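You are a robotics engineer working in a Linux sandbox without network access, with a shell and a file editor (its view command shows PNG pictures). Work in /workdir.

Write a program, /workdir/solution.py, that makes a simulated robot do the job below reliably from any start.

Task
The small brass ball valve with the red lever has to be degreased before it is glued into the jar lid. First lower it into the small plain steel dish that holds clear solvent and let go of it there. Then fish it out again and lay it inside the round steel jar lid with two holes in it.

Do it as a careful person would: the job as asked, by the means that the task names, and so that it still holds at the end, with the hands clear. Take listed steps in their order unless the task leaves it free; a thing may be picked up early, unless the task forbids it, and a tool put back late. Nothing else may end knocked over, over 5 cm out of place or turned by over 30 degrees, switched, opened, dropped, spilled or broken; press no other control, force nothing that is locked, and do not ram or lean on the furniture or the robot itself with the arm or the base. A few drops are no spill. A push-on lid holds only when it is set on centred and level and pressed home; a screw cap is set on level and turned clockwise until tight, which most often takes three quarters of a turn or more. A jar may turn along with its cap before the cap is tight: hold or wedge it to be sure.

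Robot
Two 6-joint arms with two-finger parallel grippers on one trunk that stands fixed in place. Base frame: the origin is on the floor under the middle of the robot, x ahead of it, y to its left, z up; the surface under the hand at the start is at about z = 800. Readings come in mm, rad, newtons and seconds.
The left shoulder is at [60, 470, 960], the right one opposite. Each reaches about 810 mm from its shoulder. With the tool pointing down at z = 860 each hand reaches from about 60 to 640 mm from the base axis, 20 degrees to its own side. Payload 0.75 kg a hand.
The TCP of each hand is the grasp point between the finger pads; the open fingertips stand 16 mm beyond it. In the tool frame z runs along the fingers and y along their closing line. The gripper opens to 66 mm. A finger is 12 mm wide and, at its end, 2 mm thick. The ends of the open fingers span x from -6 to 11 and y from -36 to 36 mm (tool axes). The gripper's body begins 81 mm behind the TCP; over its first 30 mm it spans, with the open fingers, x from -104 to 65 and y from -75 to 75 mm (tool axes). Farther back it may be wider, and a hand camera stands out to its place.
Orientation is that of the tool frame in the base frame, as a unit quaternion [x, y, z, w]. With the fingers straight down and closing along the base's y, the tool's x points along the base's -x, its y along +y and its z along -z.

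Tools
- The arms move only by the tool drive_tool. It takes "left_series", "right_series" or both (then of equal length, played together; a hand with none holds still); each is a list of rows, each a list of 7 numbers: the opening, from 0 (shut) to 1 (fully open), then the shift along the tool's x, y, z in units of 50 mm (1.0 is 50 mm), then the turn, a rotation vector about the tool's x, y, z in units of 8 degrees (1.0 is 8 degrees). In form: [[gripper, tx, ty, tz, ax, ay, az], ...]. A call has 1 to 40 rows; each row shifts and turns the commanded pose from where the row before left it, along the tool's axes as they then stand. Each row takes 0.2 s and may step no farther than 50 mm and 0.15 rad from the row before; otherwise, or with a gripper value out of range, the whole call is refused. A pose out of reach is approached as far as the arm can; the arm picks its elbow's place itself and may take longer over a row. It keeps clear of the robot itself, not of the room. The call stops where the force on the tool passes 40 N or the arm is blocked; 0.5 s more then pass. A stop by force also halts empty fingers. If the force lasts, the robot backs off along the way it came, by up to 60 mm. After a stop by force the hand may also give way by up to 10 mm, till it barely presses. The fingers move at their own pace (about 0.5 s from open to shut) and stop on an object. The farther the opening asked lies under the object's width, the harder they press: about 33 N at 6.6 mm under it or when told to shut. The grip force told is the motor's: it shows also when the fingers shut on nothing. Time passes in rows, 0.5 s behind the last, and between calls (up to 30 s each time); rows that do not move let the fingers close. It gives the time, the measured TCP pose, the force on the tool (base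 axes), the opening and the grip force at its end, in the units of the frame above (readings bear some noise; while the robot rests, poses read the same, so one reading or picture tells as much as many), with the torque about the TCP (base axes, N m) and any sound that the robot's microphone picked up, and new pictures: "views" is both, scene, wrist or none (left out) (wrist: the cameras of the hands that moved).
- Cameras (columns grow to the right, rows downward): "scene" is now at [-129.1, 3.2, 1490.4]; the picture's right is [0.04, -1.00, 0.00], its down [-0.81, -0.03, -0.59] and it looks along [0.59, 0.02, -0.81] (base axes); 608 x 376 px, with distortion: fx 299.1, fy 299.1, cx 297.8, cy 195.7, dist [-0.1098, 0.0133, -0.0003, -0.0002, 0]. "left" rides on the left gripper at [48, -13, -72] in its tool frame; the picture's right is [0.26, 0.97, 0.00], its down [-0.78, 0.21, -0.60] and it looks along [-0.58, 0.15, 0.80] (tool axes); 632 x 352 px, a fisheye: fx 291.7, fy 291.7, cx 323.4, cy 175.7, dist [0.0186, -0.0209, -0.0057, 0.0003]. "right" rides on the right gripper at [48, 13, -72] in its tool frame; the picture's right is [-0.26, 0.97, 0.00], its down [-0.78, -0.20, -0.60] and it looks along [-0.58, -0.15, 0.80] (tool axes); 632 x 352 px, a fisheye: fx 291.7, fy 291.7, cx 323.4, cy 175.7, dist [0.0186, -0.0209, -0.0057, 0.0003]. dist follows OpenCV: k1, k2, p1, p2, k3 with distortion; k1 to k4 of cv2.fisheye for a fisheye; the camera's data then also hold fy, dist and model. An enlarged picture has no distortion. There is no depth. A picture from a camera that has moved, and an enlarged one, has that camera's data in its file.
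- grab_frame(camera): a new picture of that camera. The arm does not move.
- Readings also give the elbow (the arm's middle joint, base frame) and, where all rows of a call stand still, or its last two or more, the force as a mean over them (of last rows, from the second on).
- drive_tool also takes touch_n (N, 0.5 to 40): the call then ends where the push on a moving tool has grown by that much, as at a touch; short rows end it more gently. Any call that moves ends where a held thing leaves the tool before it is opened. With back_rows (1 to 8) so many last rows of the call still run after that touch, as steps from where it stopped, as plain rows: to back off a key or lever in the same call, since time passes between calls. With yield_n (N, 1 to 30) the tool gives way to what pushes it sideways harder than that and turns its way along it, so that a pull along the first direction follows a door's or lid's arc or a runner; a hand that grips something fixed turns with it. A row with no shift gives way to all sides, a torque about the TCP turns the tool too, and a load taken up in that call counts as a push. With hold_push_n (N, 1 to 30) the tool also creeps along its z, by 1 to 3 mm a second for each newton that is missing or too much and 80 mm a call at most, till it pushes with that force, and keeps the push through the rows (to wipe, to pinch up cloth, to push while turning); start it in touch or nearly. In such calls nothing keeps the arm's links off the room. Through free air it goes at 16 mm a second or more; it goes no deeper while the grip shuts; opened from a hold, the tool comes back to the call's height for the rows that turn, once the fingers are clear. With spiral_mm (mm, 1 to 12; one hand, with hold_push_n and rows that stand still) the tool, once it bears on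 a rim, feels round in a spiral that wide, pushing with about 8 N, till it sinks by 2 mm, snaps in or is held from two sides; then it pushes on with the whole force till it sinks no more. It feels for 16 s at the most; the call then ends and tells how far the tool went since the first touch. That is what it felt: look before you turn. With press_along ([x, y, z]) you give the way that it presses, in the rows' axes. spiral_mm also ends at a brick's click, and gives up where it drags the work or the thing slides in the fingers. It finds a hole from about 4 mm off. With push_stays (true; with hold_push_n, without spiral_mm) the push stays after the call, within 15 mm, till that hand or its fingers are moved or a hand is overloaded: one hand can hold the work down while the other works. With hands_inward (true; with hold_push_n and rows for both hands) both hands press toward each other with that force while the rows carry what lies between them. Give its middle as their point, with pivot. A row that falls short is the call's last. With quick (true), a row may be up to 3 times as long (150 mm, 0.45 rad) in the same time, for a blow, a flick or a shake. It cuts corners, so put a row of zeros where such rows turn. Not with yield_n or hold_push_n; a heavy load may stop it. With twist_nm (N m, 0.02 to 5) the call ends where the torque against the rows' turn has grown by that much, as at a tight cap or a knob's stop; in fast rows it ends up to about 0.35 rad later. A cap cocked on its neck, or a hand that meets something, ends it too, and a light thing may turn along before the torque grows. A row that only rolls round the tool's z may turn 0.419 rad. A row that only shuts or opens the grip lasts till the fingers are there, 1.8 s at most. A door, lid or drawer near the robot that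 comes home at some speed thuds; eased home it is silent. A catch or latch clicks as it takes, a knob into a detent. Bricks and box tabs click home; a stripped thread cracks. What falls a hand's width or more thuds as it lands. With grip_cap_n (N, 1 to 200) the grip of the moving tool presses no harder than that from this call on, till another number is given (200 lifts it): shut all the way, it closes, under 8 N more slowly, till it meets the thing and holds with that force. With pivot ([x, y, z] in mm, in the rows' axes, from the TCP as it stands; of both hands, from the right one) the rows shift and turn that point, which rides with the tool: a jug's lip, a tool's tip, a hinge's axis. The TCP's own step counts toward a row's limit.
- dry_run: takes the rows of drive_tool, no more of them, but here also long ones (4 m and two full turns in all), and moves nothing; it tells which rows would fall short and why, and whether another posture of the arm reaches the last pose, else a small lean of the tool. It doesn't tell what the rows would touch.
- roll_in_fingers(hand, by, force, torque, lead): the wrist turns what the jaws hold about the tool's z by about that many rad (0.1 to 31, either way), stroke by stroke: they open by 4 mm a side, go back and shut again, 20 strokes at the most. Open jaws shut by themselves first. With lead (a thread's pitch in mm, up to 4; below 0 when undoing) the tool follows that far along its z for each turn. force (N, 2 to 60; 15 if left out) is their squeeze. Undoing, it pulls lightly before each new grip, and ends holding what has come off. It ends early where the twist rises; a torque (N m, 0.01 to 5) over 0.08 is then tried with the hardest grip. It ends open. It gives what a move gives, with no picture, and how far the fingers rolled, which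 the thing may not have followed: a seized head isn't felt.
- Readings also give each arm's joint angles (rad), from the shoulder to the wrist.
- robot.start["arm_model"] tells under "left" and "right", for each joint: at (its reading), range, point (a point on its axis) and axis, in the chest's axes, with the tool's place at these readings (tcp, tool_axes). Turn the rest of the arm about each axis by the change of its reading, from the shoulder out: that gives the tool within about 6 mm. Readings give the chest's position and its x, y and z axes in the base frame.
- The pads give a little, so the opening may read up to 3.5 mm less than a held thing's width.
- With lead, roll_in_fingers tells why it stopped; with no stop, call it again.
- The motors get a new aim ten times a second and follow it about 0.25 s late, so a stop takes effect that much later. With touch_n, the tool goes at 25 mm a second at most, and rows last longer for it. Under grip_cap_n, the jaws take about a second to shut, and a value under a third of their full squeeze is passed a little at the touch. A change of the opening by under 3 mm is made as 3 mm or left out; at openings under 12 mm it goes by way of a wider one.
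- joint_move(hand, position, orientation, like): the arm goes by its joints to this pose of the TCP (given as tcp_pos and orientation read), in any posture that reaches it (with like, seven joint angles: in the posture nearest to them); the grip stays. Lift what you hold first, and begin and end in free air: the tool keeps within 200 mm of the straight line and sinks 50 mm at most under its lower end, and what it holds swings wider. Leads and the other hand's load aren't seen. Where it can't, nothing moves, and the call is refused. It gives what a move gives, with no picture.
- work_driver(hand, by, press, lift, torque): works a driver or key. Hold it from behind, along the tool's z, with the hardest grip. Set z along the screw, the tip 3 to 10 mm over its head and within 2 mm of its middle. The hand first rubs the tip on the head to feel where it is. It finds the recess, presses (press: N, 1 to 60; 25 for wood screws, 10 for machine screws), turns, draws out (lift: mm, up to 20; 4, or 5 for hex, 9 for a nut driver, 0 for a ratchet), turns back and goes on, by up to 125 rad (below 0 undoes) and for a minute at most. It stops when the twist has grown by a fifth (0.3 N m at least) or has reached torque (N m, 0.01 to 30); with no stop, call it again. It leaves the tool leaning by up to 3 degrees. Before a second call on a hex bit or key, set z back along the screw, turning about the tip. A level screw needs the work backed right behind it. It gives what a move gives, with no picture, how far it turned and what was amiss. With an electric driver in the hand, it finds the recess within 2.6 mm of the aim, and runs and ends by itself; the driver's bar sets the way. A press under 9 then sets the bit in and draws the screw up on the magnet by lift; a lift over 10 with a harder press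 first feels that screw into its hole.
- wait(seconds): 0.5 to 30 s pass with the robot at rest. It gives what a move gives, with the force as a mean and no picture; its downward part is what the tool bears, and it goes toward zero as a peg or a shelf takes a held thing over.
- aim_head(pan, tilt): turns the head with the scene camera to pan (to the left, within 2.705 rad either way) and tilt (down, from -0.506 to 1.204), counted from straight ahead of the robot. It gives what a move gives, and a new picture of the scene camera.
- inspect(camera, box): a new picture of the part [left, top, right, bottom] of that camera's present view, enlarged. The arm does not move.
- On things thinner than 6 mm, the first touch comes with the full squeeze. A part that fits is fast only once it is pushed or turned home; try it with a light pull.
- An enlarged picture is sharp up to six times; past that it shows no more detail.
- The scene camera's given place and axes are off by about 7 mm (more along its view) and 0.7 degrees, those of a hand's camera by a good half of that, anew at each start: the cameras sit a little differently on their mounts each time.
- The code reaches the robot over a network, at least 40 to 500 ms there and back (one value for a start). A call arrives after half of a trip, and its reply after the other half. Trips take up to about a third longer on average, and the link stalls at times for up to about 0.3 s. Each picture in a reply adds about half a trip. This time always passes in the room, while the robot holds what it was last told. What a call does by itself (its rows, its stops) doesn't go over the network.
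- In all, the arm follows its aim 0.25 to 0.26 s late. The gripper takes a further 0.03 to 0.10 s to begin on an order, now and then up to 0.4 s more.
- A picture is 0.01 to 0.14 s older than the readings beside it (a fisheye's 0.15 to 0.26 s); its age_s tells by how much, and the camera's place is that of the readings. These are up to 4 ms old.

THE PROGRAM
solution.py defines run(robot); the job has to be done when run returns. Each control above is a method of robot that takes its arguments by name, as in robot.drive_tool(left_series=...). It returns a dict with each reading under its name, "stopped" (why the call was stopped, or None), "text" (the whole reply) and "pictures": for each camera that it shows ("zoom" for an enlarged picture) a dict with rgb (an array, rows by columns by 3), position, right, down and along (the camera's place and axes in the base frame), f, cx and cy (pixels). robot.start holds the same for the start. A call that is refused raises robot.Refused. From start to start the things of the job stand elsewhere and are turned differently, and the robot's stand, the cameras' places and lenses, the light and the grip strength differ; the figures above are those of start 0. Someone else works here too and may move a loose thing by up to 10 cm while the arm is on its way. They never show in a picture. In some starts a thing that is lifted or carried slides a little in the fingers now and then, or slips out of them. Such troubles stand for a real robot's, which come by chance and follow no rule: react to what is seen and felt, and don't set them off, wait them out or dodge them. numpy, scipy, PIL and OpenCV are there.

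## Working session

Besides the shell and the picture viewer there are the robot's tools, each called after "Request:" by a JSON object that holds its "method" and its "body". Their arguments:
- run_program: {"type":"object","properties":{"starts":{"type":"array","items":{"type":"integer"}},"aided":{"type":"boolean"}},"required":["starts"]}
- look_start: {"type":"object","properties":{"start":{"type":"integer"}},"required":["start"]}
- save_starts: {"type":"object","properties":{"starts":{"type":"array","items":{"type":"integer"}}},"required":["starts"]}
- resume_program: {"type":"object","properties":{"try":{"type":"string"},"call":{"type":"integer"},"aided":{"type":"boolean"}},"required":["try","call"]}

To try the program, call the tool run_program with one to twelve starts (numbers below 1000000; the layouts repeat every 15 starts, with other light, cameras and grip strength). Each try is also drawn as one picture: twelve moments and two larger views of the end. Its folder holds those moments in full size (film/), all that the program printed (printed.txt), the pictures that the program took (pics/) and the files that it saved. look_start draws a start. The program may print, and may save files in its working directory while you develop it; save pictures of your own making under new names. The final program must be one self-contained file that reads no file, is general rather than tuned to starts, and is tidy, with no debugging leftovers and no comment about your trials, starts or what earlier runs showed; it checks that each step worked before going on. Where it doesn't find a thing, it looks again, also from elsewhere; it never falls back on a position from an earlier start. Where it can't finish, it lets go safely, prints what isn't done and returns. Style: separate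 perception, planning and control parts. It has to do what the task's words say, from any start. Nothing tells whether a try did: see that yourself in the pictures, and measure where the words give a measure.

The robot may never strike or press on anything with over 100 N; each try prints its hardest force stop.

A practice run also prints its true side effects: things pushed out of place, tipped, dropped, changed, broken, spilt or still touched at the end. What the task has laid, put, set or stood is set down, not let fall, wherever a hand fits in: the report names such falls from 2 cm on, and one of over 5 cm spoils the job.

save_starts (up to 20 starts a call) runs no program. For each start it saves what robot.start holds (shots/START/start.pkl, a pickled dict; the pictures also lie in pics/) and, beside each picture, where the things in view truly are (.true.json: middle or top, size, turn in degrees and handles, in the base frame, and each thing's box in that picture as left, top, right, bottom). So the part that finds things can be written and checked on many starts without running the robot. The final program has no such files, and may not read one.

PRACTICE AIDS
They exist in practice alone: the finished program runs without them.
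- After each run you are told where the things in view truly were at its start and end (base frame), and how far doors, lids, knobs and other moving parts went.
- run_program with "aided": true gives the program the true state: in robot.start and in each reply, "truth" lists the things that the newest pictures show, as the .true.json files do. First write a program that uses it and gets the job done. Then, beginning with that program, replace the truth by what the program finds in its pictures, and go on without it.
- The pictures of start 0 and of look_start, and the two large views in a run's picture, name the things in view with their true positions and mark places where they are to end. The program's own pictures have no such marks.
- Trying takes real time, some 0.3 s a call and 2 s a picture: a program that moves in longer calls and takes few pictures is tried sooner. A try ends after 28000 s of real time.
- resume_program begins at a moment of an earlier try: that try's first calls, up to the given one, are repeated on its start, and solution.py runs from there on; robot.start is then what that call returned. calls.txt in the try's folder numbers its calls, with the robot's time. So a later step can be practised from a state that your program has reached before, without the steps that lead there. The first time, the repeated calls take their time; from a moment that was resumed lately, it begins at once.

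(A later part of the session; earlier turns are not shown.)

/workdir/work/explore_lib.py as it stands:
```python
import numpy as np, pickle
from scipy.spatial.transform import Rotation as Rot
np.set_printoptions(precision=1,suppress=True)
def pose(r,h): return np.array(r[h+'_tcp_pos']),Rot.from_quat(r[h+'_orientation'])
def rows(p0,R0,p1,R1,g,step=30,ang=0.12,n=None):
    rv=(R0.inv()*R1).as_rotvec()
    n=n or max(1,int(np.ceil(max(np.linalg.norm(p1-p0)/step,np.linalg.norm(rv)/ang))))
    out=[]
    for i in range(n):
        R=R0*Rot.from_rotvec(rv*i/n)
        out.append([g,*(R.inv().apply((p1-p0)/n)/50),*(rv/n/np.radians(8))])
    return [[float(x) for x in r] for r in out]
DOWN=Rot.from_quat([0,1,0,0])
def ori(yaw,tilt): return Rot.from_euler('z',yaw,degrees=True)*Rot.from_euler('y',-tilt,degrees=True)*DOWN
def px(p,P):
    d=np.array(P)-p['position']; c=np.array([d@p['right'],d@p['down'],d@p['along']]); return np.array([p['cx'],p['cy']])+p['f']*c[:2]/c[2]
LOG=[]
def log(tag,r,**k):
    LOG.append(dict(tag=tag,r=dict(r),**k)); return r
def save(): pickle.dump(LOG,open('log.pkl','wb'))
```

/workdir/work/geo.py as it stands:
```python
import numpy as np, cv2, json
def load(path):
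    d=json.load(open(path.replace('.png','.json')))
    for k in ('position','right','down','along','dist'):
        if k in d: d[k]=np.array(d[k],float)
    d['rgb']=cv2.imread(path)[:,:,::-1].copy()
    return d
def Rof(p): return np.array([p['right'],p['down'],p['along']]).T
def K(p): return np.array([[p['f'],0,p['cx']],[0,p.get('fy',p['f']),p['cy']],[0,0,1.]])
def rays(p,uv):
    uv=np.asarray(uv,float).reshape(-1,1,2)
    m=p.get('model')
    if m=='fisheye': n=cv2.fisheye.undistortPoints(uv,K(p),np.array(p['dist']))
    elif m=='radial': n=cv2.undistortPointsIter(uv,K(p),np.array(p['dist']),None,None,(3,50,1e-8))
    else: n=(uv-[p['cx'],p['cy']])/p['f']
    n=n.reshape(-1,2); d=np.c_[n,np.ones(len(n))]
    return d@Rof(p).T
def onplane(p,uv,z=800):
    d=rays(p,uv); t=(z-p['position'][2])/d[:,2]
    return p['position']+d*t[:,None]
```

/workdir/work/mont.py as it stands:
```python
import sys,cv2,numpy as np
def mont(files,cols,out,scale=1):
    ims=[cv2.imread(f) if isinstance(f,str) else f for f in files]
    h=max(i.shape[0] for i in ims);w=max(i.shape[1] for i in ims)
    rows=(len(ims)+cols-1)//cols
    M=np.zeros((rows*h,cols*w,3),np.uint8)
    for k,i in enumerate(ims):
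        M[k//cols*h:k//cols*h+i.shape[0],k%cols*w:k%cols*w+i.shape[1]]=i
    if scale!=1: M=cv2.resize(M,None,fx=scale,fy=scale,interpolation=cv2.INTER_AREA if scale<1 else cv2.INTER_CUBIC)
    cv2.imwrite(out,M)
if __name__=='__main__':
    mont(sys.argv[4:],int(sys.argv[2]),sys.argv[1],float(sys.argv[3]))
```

View /workdir/work/m1.png

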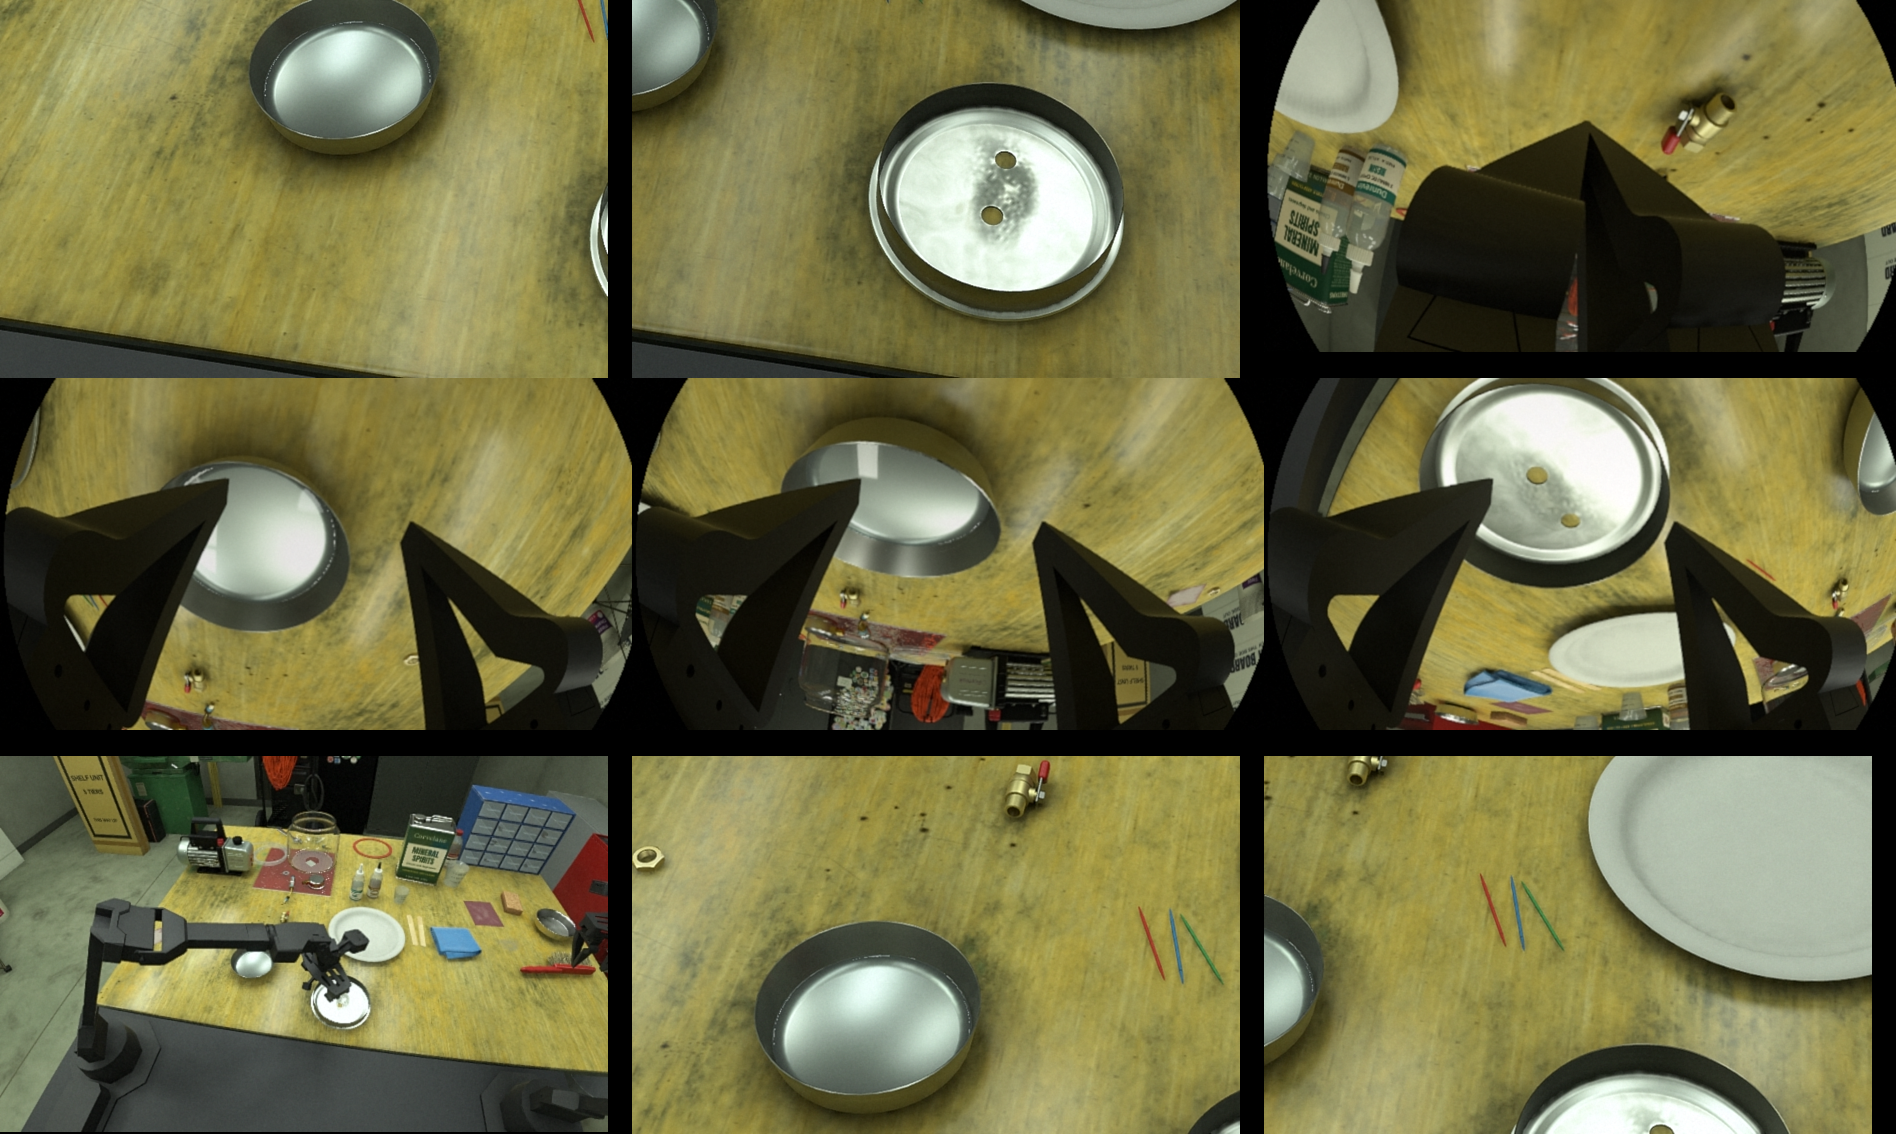

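```bash
cd /workdir && cat > work/reg.py <<'E'
import numpy as np, cv2, pickle
from scipy.spatial.transform import Rotation as Rot
from scipy.optimize import least_squares
np.set_printoptions(precision=1,suppress=True,linewidth=200)
class View:
    def __init__(s,p):
        s.rgb=np.asarray(p['rgb']); s.pos=np.array(p['position'],float)
        s.R=Rot.from_matrix(np.array([p['right'],p['down'],p['along']]).T).as_matrix()
        s.f=np.array([p['f'],p.get('fy',p['f'])]); s.c=np.array([p['cx'],p['cy']]); s.model=p.get('model'); s.dist=p.get('dist')
    def moved(s,pos,R):
        v=object.__new__(View); v.__dict__.update(s.__dict__); v.pos=pos; v.R=R; return v
    def project(s,P):
        c=(np.asarray(P,float)-s.pos)@s.R
        x,y,z=c[...,0],c[...,1],c[...,2]
        if s.model=='fisheye':
            r=np.hypot(x,y)+1e-9; t=np.arctan2(r,z); k=s.dist; t2=t*t
            g=np.where(t<1.25,t*(1+t2*(k[0]+t2*(k[1]+t2*(k[2]+t2*k[3])))),50)/r
        else:
            g=1/np.maximum(z,1e-3)
            if s.model=='radial':
                r2=np.minimum((x*x+y*y)*g*g,2.5); k=s.dist; g=g*(1+r2*(k[0]+r2*(k[1]+r2*k[4])))
        return np.stack([x*g,y*g],-1)*s.f+s.c
    def rays(s,uv):
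        uv=np.asarray(uv,float).reshape(-1,1,2); K=np.array([[s.f[0],0,s.c[0]],[0,s.f[1],s.c[1]],[0,0,1]])
        if s.model=='fisheye': n=cv2.fisheye.undistortPoints(uv,K,np.array(s.dist))
        elif s.model=='radial': n=cv2.undistortPointsIter(uv,K,np.array(s.dist),None,None,(3,50,1e-8))
        else: n=(uv-s.c)/s.f
        n=n.reshape(-1,2); d=np.c_[n,np.ones(len(n))]; d/=np.linalg.norm(d,axis=1)[:,None]
        return d@s.R.T
    def onplane(s,uv,z=800):
        d=s.rays(uv); return s.pos+d*((z-s.pos[2])/d[:,2])[:,None]
X0,Y0,NX,NY=150,-250,700,750
def grid(z=800):
    x,y=np.meshgrid(X0+np.arange(NX),Y0+np.arange(NY),indexing='ij'); return np.stack([x,y,np.full(x.shape,z)],-1).astype(np.float32)
G=grid()
def ortho(v,G=G,img=None):
    uv=v.project(G).astype(np.float32); img=v.rgb if img is None else img
    h,w=img.shape[:2]
    ok=(uv[...,0]>1)&(uv[...,1]>1)&(uv[...,0]<w-2)&(uv[...,1]<h-2)
    return cv2.remap(img,uv[...,0],uv[...,1],cv2.INTER_LINEAR),ok
def woodmask(rgb):
    f=cv2.GaussianBlur(rgb,(0,0),1).astype(np.float32)+1
    r,g,b=f[...,0],f[...,1],f[...,2]
    return (g>50)&(b<0.86*g)&(r<1.5*g)&(r>0.7*g)
def texture(rgb,ok,s1=1.0,s2=5):
    g=np.log(rgb[...,:2].astype(np.float32).mean(-1)+10); m=ok.astype(np.float32)
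    def bl(s): return cv2.GaussianBlur(g*m,(0,0),s)/np.maximum(cv2.GaussianBlur(m,(0,0),s),1e-3)
    t=(bl(s1)-bl(s2))*m
    sd=np.sqrt(cv2.GaussianBlur(t*t,(0,0),8)/np.maximum(cv2.GaussianBlur(m,(0,0),8),1e-3))+0.006
    return np.clip(t/sd,-2.5,2.5)
def build_map(views):
    acc=np.zeros((NX,NY),np.float32);W=np.zeros((NX,NY),np.float32);col=np.zeros((NX,NY,3),np.uint8)
    for v in views:
        o,ok=ortho(v); col[ok]=o[ok]; ok&=woodmask(o); ok=cv2.erode(ok.astype(np.uint8),np.ones((5,5)))>0
        acc+=texture(o,ok);W+=ok
    return acc/np.maximum(W,1),W>0,col
def register(v,M,Mok,searches=(40,10,4),verbose=False):
    for S in searches:
        o,ok=ortho(v); ok&=woodmask(o)
        d=G-v.pos.astype(np.float32); dist=np.linalg.norm(d,axis=-1)
        res=dist*dist/np.abs(d[...,2])/v.f[0]
        ok&=(res<2.2)
        ok=cv2.erode(ok.astype(np.uint8),np.ones((5,5)))>0
        T=texture(o,ok); H=18 
        cov=cv2.blur(ok.astype(np.float32),(2*H+1,2*H+1))
        A=[];B=[];sc=[]
        for i in range(H+S,NX-H-S,14):
            for j in range(H+S,NY-H-S,14):
                if cov[i,j]<0.8 or not Mok[i,j]: continue
                r=cv2.matchTemplate(M[i-H-S:i+H+S+1,j-H-S:j+H+S+1],T[i-H:i+H+1,j-H:j+H+1],cv2.TM_CCOEFF_NORMED)
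                a,b=np.unravel_index(r.argmax(),r.shape)
                if r[a,b]<0.3 or min(a,b)==0 or max(a,b)==2*S: continue
                da=0.5*(r[a-1,b]-r[a+1,b])/(r[a-1,b]-2*r[a,b]+r[a+1,b]-1e-9); db=0.5*(r[a,b-1]-r[a,b+1])/(r[a,b-1]-2*r[a,b]+r[a,b+1]-1e-9)
                A.append([X0+i,Y0+j,800]);B.append([X0+i+a-S+da,Y0+j+b-S+db,800]);sc.append(r[a,b])
        A=np.array(A,float);B=np.array(B,float)
        if len(A)<8: return None,0,0
        Hm,inl=cv2.findHomography(A[:,:2],B[:,:2],cv2.RANSAC,2.5 if S>10 else 1.5,maxIters=5000); inl=inl.ravel()>0
        dc=(A[inl]-v.pos)@v.R
        def f(x):
            d=dc@(Rot.from_rotvec(x[3:]/200).as_matrix()@v.R).T; p=v.pos+x[:3]
            return ((p+d*((800-p[2])/d[:,2])[:,None])-B[inl])[:,:2].ravel()
        s=least_squares(f,np.zeros(6),loss='soft_l1',f_scale=0.5)
        v=v.moved(v.pos+s.x[:3],Rot.from_rotvec(s.x[3:]/200).as_matrix()@v.R)
        rms=np.sqrt(np.mean(s.fun**2))
        if verbose: print('  ',S,len(A),inl.sum(),'%.2f %.2f'%(rms,np.median(sc)))
    return v,inl.sum(),rms
if __name__=='__main__':
    import sys,time
    L=pickle.load(open(sys.argv[1]+'/log.pkl','rb'))
    M,Mok,col=build_map([View(l['r']['pictures']['zoom']) for l in L if l['tag']=='szoom'])
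    cv2.imwrite('work/m1.png',np.hstack([col[::-1,::-1,::-1],cv2.cvtColor((M[::-1,::-1]*50+128).astype(np.uint8),cv2.COLOR_GRAY2BGR)]))
    for l in L:
        if l['tag'] in('w',) and l['r'].get('pictures'):
            v=View(l['r']['pictures']['left']); t=time.time()
            w,n,rms=register(v,M,Mok)
            if w is None: print('fail'); continue
            tcp=np.array(l['r']['left_tcp_pos']); D=w.R@v.R.T
            print(l['cmd'][0],'n',n,'rms %.2f'%rms,'dcam',w.pos-v.pos,'rot',np.degrees(Rot.from_matrix(D).as_rotvec()),'dtcp',w.pos+D@(tcp-v.pos)-tcp,'%.1fs'%(time.time()-t))
E
for s in 0 1 2; do python3 work/reg.py runs/006_start$s; echo; done
```

```text
[480. 160. 950.] n 338 rms 0.54 dcam [-6.9 10.2 -8.6] rot [ 1.2 -1.7 -4.7] dtcp [-3.8  7.5 -6.8] 0.5s
[560. 120. 900.] n 235 rms 0.40 dcam [-7.   9.8 -7.5] rot [ 2.4 -1.8 -4.6] dtcp [-4.2  6.8 -4.9] 0.4s
[590. 110. 900.] n 196 rms 0.34 dcam [-6.9 10.2 -5.8] rot [ 3.3 -1.9 -4.8] dtcp [-4.6  5.7 -2.6] 0.4s
[600. 110. 860.] n 159 rms 0.35 dcam [-7.4 10.4 -5.1] rot [ 3.2 -1.9 -5. ] dtcp [-5.3  5.5 -1.9] 0.4s
[600. 110. 860.] n 152 rms 0.29 dcam [-7.4 10.4 -5. ] rot [ 3.2 -1.9 -5. ] dtcp [-5.2  5.5 -1.7] 0.4s
[600. 110. 860.] n 174 rms 0.30 dcam [-7.3 10.5 -5.3] rot [ 3.2 -1.9 -5. ] dtcp [-5.1  5.6 -2. ] 0.3s
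[500. 160. 930.] n 239 rms 0.47 dcam [-6.7  9.3 -6.7] rot [ 2.  -1.6 -5. ] dtcp [-3.9  6.2 -4.6] 0.4s
[340. 250. 900.] n 213 rms 0.31 dcam [-4.5  9.1 -7.6] rot [ 1.1 -1.5 -5.6] dtcp [-1.4  5.6 -6. ] 0.4s
[340. 250. 880.] n 181 rms 0.32 dcam [-3.5  7.8 -4.6] rot [ 2.2 -1.4 -6. ] dtcp [-1.2  1.6 -2.3] 0.4s
[300.   0. 900.] n 164 rms 0.27 dcam [ 0.9  6.6 -7.2] rot [ 0.9 -2.2 -5.1] dtcp [-0.1  3.2 -5.9] 0.4s

[480. 160. 950.] n 466 rms 0.29 dcam [-7.9 -8.3 -9. ] rot [-0.6  0.7  2.1] dtcp [-9.2 -7.3 -9.7] 0.6s
[560. 120. 900.] n 293 rms 0.29 dcam [-9.  -7.8 -6.4] rot [-1.   0.6  2. ] dtcp [-10.1  -6.6  -7.3] 0.5s
[590. 110. 900.] n 211 rms 0.23 dcam [-9.3 -7.3 -4.6] rot [-1.4  0.5  1.9] dtcp [-10.1  -5.7  -5.6] 0.4s
[600. 110. 860.] n 167 rms 0.22 dcam [-9.4 -7.4 -3.8] rot [-1.4  0.5  1.9] dtcp [-10.1  -5.7  -4.8] 0.4s
[600. 110. 860.] n 163 rms 0.22 dcam [-9.5 -7.4 -4. ] rot [-1.4  0.5  1.9] dtcp [-10.2  -5.8  -5. ] 0.4s
[600. 110. 860.] n 163 rms 0.19 dcam [-9.6 -7.6 -4. ] rot [-1.4  0.5  2. ] dtcp [-10.3  -5.9  -5. ] 0.4s
[500. 160. 930.] n 357 rms 0.22 dcam [-8.1 -8.4 -7.6] rot [-0.8  0.6  2.1] dtcp [-9.2 -7.1 -8.4] 0.5s
[340. 250. 900.] n 276 rms 0.22 dcam [ -5.7 -10.1  -7.9] rot [-0.5  0.5  2.3] dtcp [-6.8 -8.8 -8.4] 0.4s
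[340. 250. 880.] n 189 rms 0.18 dcam [-3.6 -9.7 -4.9] rot [-1.   0.3  2.3] dtcp [-4.4 -7.5 -5.6] 0.4s
[300.   0. 900.] n 156 rms 0.28 dcam [ -6.9 -11.   -7.5] rot [-0.6  0.8  2.3] dtcp [-6.2 -9.8 -7.8] 0.4s

[480. 160. 950.] n 358 rms 0.46 dcam [-8.9  3.2 -1. ] rot [ 1.4 -1.7 -0.5] dtcp [-6.6  4.5  0.8] 0.5s
[560. 120. 900.] n 254 rms 0.29 dcam [-8.5  2.4 -1.3] rot [ 1.3 -1.7 -0.7] dtcp [-6.7  2.9  1. ] 0.4s
[590. 110. 900.] n 190 rms 0.24 dcam [-9.3  2.1 -0.5] rot [ 1.  -1.6 -1.2] dtcp [-7.9  1.2  1.9] 0.4s
[600. 110. 860.] n 150 rms 0.22 dcam [-9.3  2.2 -0.3] rot [ 1.  -1.5 -1.2] dtcp [-8.   1.1  1.9] 0.3s
[600. 110. 860.] n 141 rms 0.24 dcam [-9.3  2.2 -0.6] rot [ 0.9 -1.5 -1.3] dtcp [-8.   1.2  1.7] 0.3s
[600. 110. 860.] n 148 rms 0.20 dcam [-9.4  2.2 -0.6] rot [ 1.  -1.6 -1.3] dtcp [-8.1  1.1  1.7] 0.3s
[500. 160. 930.] n 284 rms 0.39 dcam [-9.   3.5 -1. ] rot [ 1.1 -1.8 -0.9] dtcp [-6.9  3.8  1.1] 0.4s
[340. 250. 900.] n 224 rms 0.41 dcam [-9.9  7.   0.1] rot [ 1.  -1.5 -1.2] dtcp [-7.8  7.2  1.5] 0.4s
[340. 250. 880.] n 152 rms 0.26 dcam [-12.8   6.    0.8] rot [ 0.1 -0.9 -1.8] dtcp [-11.7   3.7   1.9] 0.3s
[300.   0. 900.] n 140 rms 0.27 dcam [-9.9  4.4 -1.1] rot [ 0.6 -1.8 -0.8] dtcp [-8.5  4.4  0. ] 0.3s
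```

View /workdir/work/m1.png

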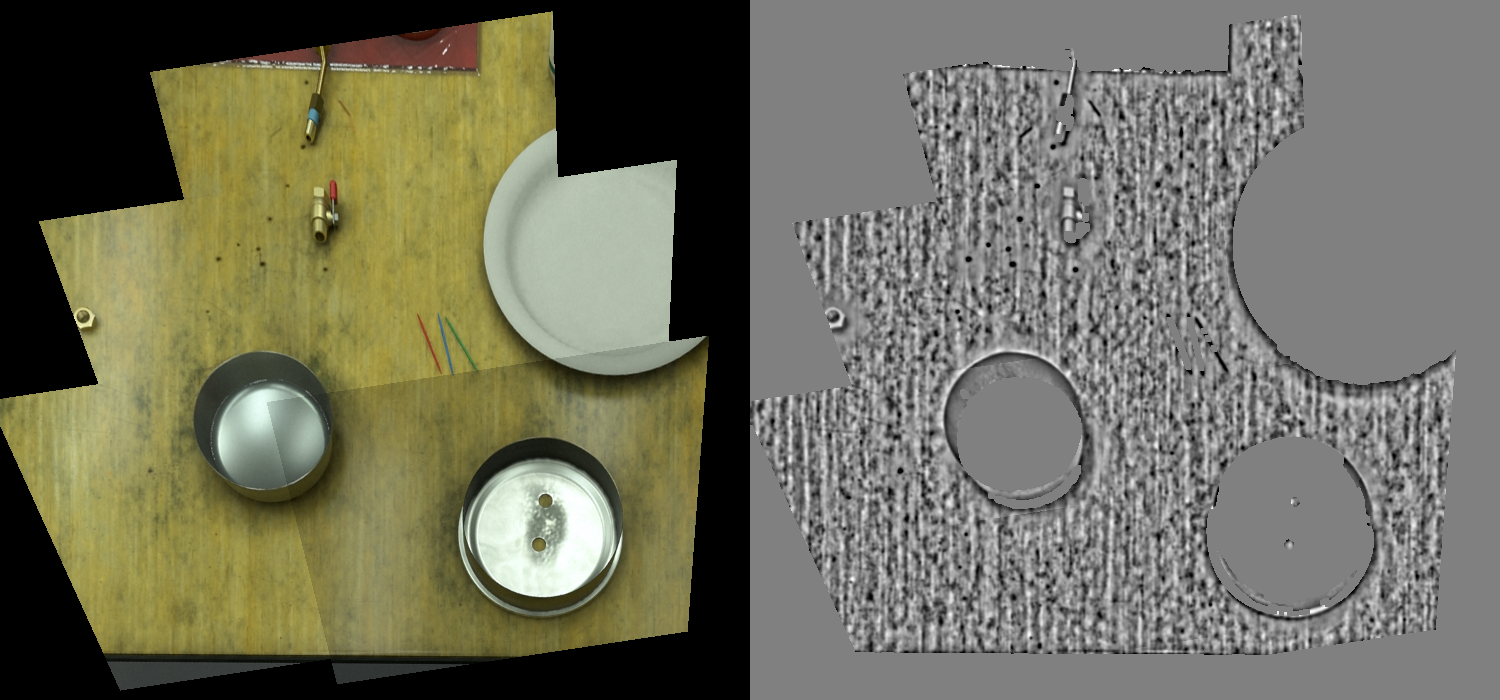

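```bash
cd /workdir && cat work/explore_lib.py > solution.py; cat >> solution.py <<'E'
def run(robot):
    r=log('start',robot.start)
    pl,Rl=pose(r,'left');pr,Rr=pose(r,'right')
    tl=np.array([300,520,1100.]);tr=np.array([300,-520,1100.])
    r=robot.drive_tool(left_series=rows(pl,Rl,tl,DOWN,1,n=16),right_series=rows(pr,Rr,tr,DOWN,1,n=16))
    r=log('head',robot.aim_head(pan=0.15,tilt=0.85))
    p=r['pictures']['scene']
    for P,w in (([620,120,800],52),([480,200,800],60),([480,20,800],60),([320,230,800],70),([320,0,800],70)):
        u,v=px(p,P)
        log('szoom',robot.inspect(camera='scene',box=[int(u-w),int(v-w*.618),int(u+w),int(v+w*.618)]))
    c=[tl,DOWN]
    def go(P,R,g=1,pic=True,zoom=None,tag='w'):
        P=np.array(P,float)
        rr=rows(*c,P,R,g)+[[g,0,0,0,0,0,0]]*3
        r=robot.drive_tool(left_series=rr,views='wrist' if pic else 'none'); c[:]=P,R
        q,Q=pose(r,'left')
        print(P,q-P,np.degrees((Q*R.inv()).as_rotvec()),r['left_force'],r['left_finger_gap'],r['stopped'])
        log(tag,r,cmd=(P,R.as_quat()))
        if zoom: log('wzoom',robot.inspect(camera='left',box=zoom))
        return r
    def shot(P,w=75):
        u,v=px(p,P); log('gz',robot.inspect(camera='scene',box=[int(u-w),int(v-w*.618),int(u+w),int(v+w*.618)]))
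    P=np.array([400,150,950.]); d=P-p['position']; d/=np.linalg.norm(d)
    z=np.array([0,0,-1.])-d*(-d[2]); z/=np.linalg.norm(z)
    R=Rot.from_matrix(np.array([-d,np.cross(z,-d),z]).T)
    go(P,R,g=0.7,tag='front'); shot(P-z*50)
    R=Rot.from_matrix(np.array([np.cross(d,z),d,z]).T)
    go(P,R,g=0.,tag='side'); shot(P-z*50); shot(P,30)
    go([480,170,920],ori(0,0),zoom=[200,80,440,214])
    go([600,170,870],ori(0,25),zoom=[260,60,400,160])
    go([600,170,860],ori(-90,0),zoom=[260,60,400,200])
    go([590,170,870],ori(50,10),zoom=[260,60,400,200])
    save()
E
```

```text
(no output)
```

Request:
{"method": "run_program", "body": {"starts": [2]}}

```text
start 2: the program ran to its end; ended at 29 s after 20 calls; force stops 1, the hardest at 40 N; side effects: none; picture: runs/007_start2/film.png
truly, at the start (base frame, mm): 
truly, at the end (base frame, mm): brass ball valve middle [627.0, 171.0, 808.0], turned -90.0 degrees; steel solvent dish middle [408.0, 220.0, 816.0], turned -109.0 degrees; steel jar lid middle [320.0, -46.0, 815.0], turned -8.0 degrees; red valve lever middle [639.0, 158.0, 813.0], turned to 24.0 degrees (shut 90.0, open 0.0); red toothpick middle [510.0, 65.0, 801.0], turned 22.0 degrees; blue toothpick middle [510.0, 49.0, 801.0], turned 14.0 degrees; green toothpick middle [510.0, 33.0, 801.0], turned 31.0 degrees; air hose coupler middle [786.0, 174.0, 813.0], turned -90.0 degrees; vacuum gauge middle [836.0, 91.0, 819.0], turned -156.0 degrees; paper plate middle [595.0, -115.0, 810.0], turned -90.0 degrees; epoxy resin bottle middle [785.0, -75.0, 858.0], turned -105.0 degrees; resin nozzle middle [785.0, -75.0, 925.0], turned -105.0 degrees; resin tip cap middle [785.0, -75.0, 939.0], turned -105.0 degrees; wrapped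 rubber sheet middle [941.0, 168.0, 802.0], turned -91.0 degrees; epoxy hardener bottle middle [810.0, -140.0, 858.0], turned -80.0 degrees; hardener nozzle middle [810.0, -140.0, 925.0], turned -80.0 degrees
truly, parts that move: red valve lever turns from 90 (shut) to 0 (open) degrees: 24 at the start, 24 to 24 on the way, 24 at the end
[400. 150. 950.] [2.4 0.9 1. ] [-0.  -0.1 -0.1] [-25.2, 16.0, -3.0] 46.0 None
[400. 150. 950.] [ 0.4  1.1 -2.7] [ 0.5  0.3 -0. ] [4.2, -1.5, 2.9] 0.0 None
[480. 170. 920.] [-1.4  3.4 -9.4] [ 0.9  1.3 -0.2] [-8.8, 7.8, -4.3] 65.5 None
[600. 170. 870.] [-4.  -0.4 -0.7] [ 0.1  0.7 -0.4] [-19.4, 13.7, 0.9] 65.5 None
[600. 170. 860.] [-1.5 -0.7  1.4] [-4.2 -4.2 19. ] [-17.3, 7.6, -0.3] 65.5 None
[590. 170. 870.] [  3.7   2.1 -31. ] [  1.9   5.7 -88.8] [-10.7, 5.1, -0.5] 65.5 stopped in row 7 (left hand): the force on the tool passed its limit at 40 N (the readings are from after the stop); the commanded pose is now the measured one
```

```bash
cd /workdir && python3 - <<'E'
import sys; sys.path.insert(0,'work')
from geo import *
import glob
np.set_printoptions(precision=0,suppress=True)
for s in range(15):
    d=glob.glob(f'runs/00[45]_start{s}')[0]; p=load(sorted(glob.glob(d+'/pics/*zoom.png'))[0])
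    f=p['rgb'].astype(float); m=((f[...,0]>2.0*f[...,1])&(f[...,0]>60)).astype(np.uint8)
    n,l,st,c=cv2.connectedComponentsWithStats(m)
    out=[(st[i,4],onplane(p,c[i],815)[0]) for i in range(1,n) if 100<st[i,4]<500 and st[i,3]<40 and st[i,2]<30]
    for a,P in out: 
        V=P+[-22,13,0]; print(s,a,V,'r=%.0f'%np.hypot(V[0]-60,V[1]-470))
E
```

```text
0 198 [661. 129. 815.] r=691
1 274 [773.   7. 815.] r=850
1 314 [775. -30. 815.] r=872
1 113 [734. 165. 815.] r=740
1 216 [602.  64. 815.] r=677
1 118 [473. -19. 815.] r=640
2 213 [619. 176. 815.] r=632
3 105 [756.  -8. 815.] r=845
3 300 [624. 120. 815.] r=663
4 186 [631. 129. 815.] r=665
5 272 [683. 124. 815.] r=713
6 310 [617. 123. 815.] r=656
6 126 [486.  38. 815.] r=607
7 250 [631.  80. 815.] r=692
8 284 [607. 171. 815.] r=623
9 274 [610. 120. 815.] r=651
10 232 [637. 185. 815.] r=644
11 274 [657. 125. 815.] r=690
12 305 [677. 142. 815.] r=699
13 292 [744. 169. 815.] r=747
13 105 [774.  -1. 815.] r=856
13 177 [776. -22. 815.] r=869
13 255 [610.  67. 815.] r=682
13 130 [479. -18. 815.] r=643
14 215 [637. 177. 815.] r=647
```

```bash
cd /workdir && cat > work/prof.py <<'E'
import sys; sys.path.insert(0,'work')
from reg import *
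from mont import mont
L=pickle.load(open('runs/007_start2/log.pkl','rb'))
outs=[]
for l in L:
    if l['tag'] in('front','side'): tag=l['tag']; P=np.array(l['r']['left_tcp_pos']); R=Rot.from_quat(l['r']['left_orientation']).as_matrix(); first=True
    if l['tag']=='gz' and first:
        first=False
        v=View(l['r']['pictures']['zoom']); s=3
        a,b=np.meshgrid(np.arange(-130*s,130*s)/s,np.arange(-170*s,40*s)/s)
        ax=R[:,1] if tag=='front' else R[:,0]
        Gd=(P+a[...,None]*ax+b[...,None]*R[:,2]).astype(np.float32)
        o,ok=ortho(v,Gd); o=(255*(o/255.)**0.55).astype(np.uint8)
        for k in range(-120,130,20):
            cv2.line(o,((k+130)*s,0),((k+130)*s,o.shape[0]),(0,200,255),1); cv2.putText(o,str(k),((k+130)*s,12),0,0.4,(255,0,0))
        for k in range(-160,40,20):
            cv2.line(o,(0,(k+170)*s),(o.shape[1],(k+170)*s),(0,200,255),1); cv2.putText(o,str(k),(0,(k+170)*s),0,0.4,(255,0,0))
        outs.append(o[...,::-1])
mont(outs,2,'work/m1.png')
E
python3 work/prof.py; ls runs/007_start2/film; python3 work/mont.py work/m2.png 2 1 $(ls runs/007_start2/film/* | tail -2) $(ls runs/007_start2/pics/*left.png | tail -2)
```

```text
00_0s.png
01_5s.png
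02_5s.png
03_11s.png
04_11s.png
05_16s.png
06_16s.png
07_23s.png
08_23s.png
09_29s.png
10_29s.png
11_29s.png
```

View /workdir/work/m1.png

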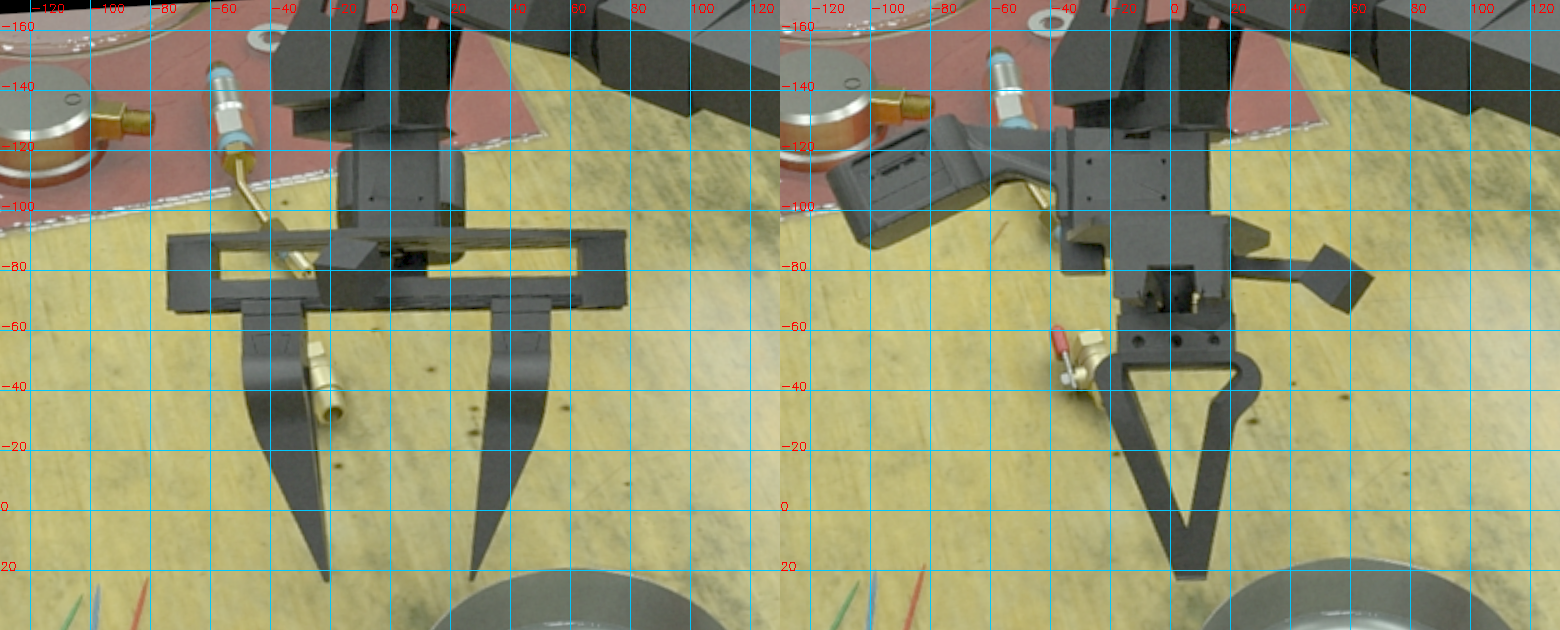

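View /workdir/work/m2.png

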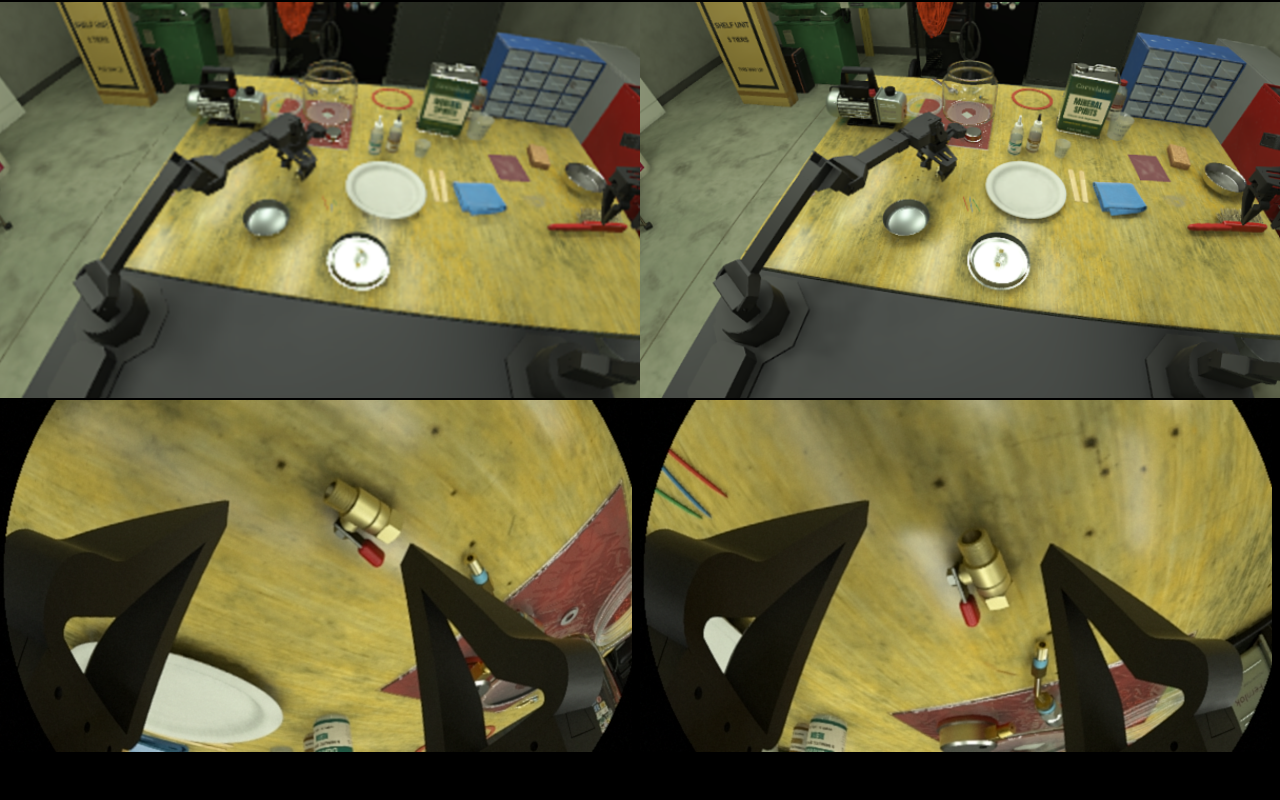

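```bash
cd /workdir && cat > work/vm.py <<'E'
import sys; sys.path.insert(0,'work')
from reg import *
from mont import mont
L=pickle.load(open('runs/007_start2/log.pkl','rb'))
sz=[View(l['r']['pictures']['zoom']) for l in L if l['tag']=='szoom']
M,Mok,col=build_map(sz)
views=[]
for l in L:
    if l['tag']=='w':
        v=View(l['r']['pictures']['left']); w,n,rms=register(v,M,Mok); D=w.R@v.R.T; t=w.pos-D@v.pos; print(n,rms,w.pos)
    if l['tag']=='wzoom':
        z=View(l['r']['pictures']['zoom']); views.append(z.moved(D@z.pos+t,D@z.R)); views.append(w)
views.append(sz[0])
pickle.dump([v.__dict__ for v in views],open('work/vviews.pkl','wb'))
outs=[]
for v in [views[2],views[4],views[6]]:
    s=8
    a,b=np.meshgrid(np.arange(-40*s,40*s)/s,np.arange(-40*s,40*s)/s)
    Gd=np.stack([617-b,173-a,np.full(a.shape,808.5)],-1).astype(np.float32)
    o,ok=ortho(v,Gd); o=np.ascontiguousarray(o)
    for k in range(-40,40,10):
        cv2.line(o,((k+40)*s,0),((k+40)*s,o.shape[0]),(0,200,255),1); cv2.putText(o,str(173-k),((k+40)*s,12),0,0.4,(255,255,255))
        cv2.line(o,(0,(k+40)*s),(o.shape[1],(k+40)*s),(0,200,255),1); cv2.putText(o,str(617-k),(0,(k+40)*s),0,0.4,(255,255,255))
    outs.append(o[...,::-1])
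mont(outs+[views[i].rgb[...,::-1] for i in (2,4,6)],3,'work/m1.png')
E
python3 work/vm.py
```

```text
310 0.4600894965930437 [423.7 164.9 982.8]
200 0.36074151973091384 [513.9 161.4 915.6]
223 0.18980207934364896 [561.1 218.4 930.8]
167 0.26632608827929277 [536.3 197.2 906.8]
```

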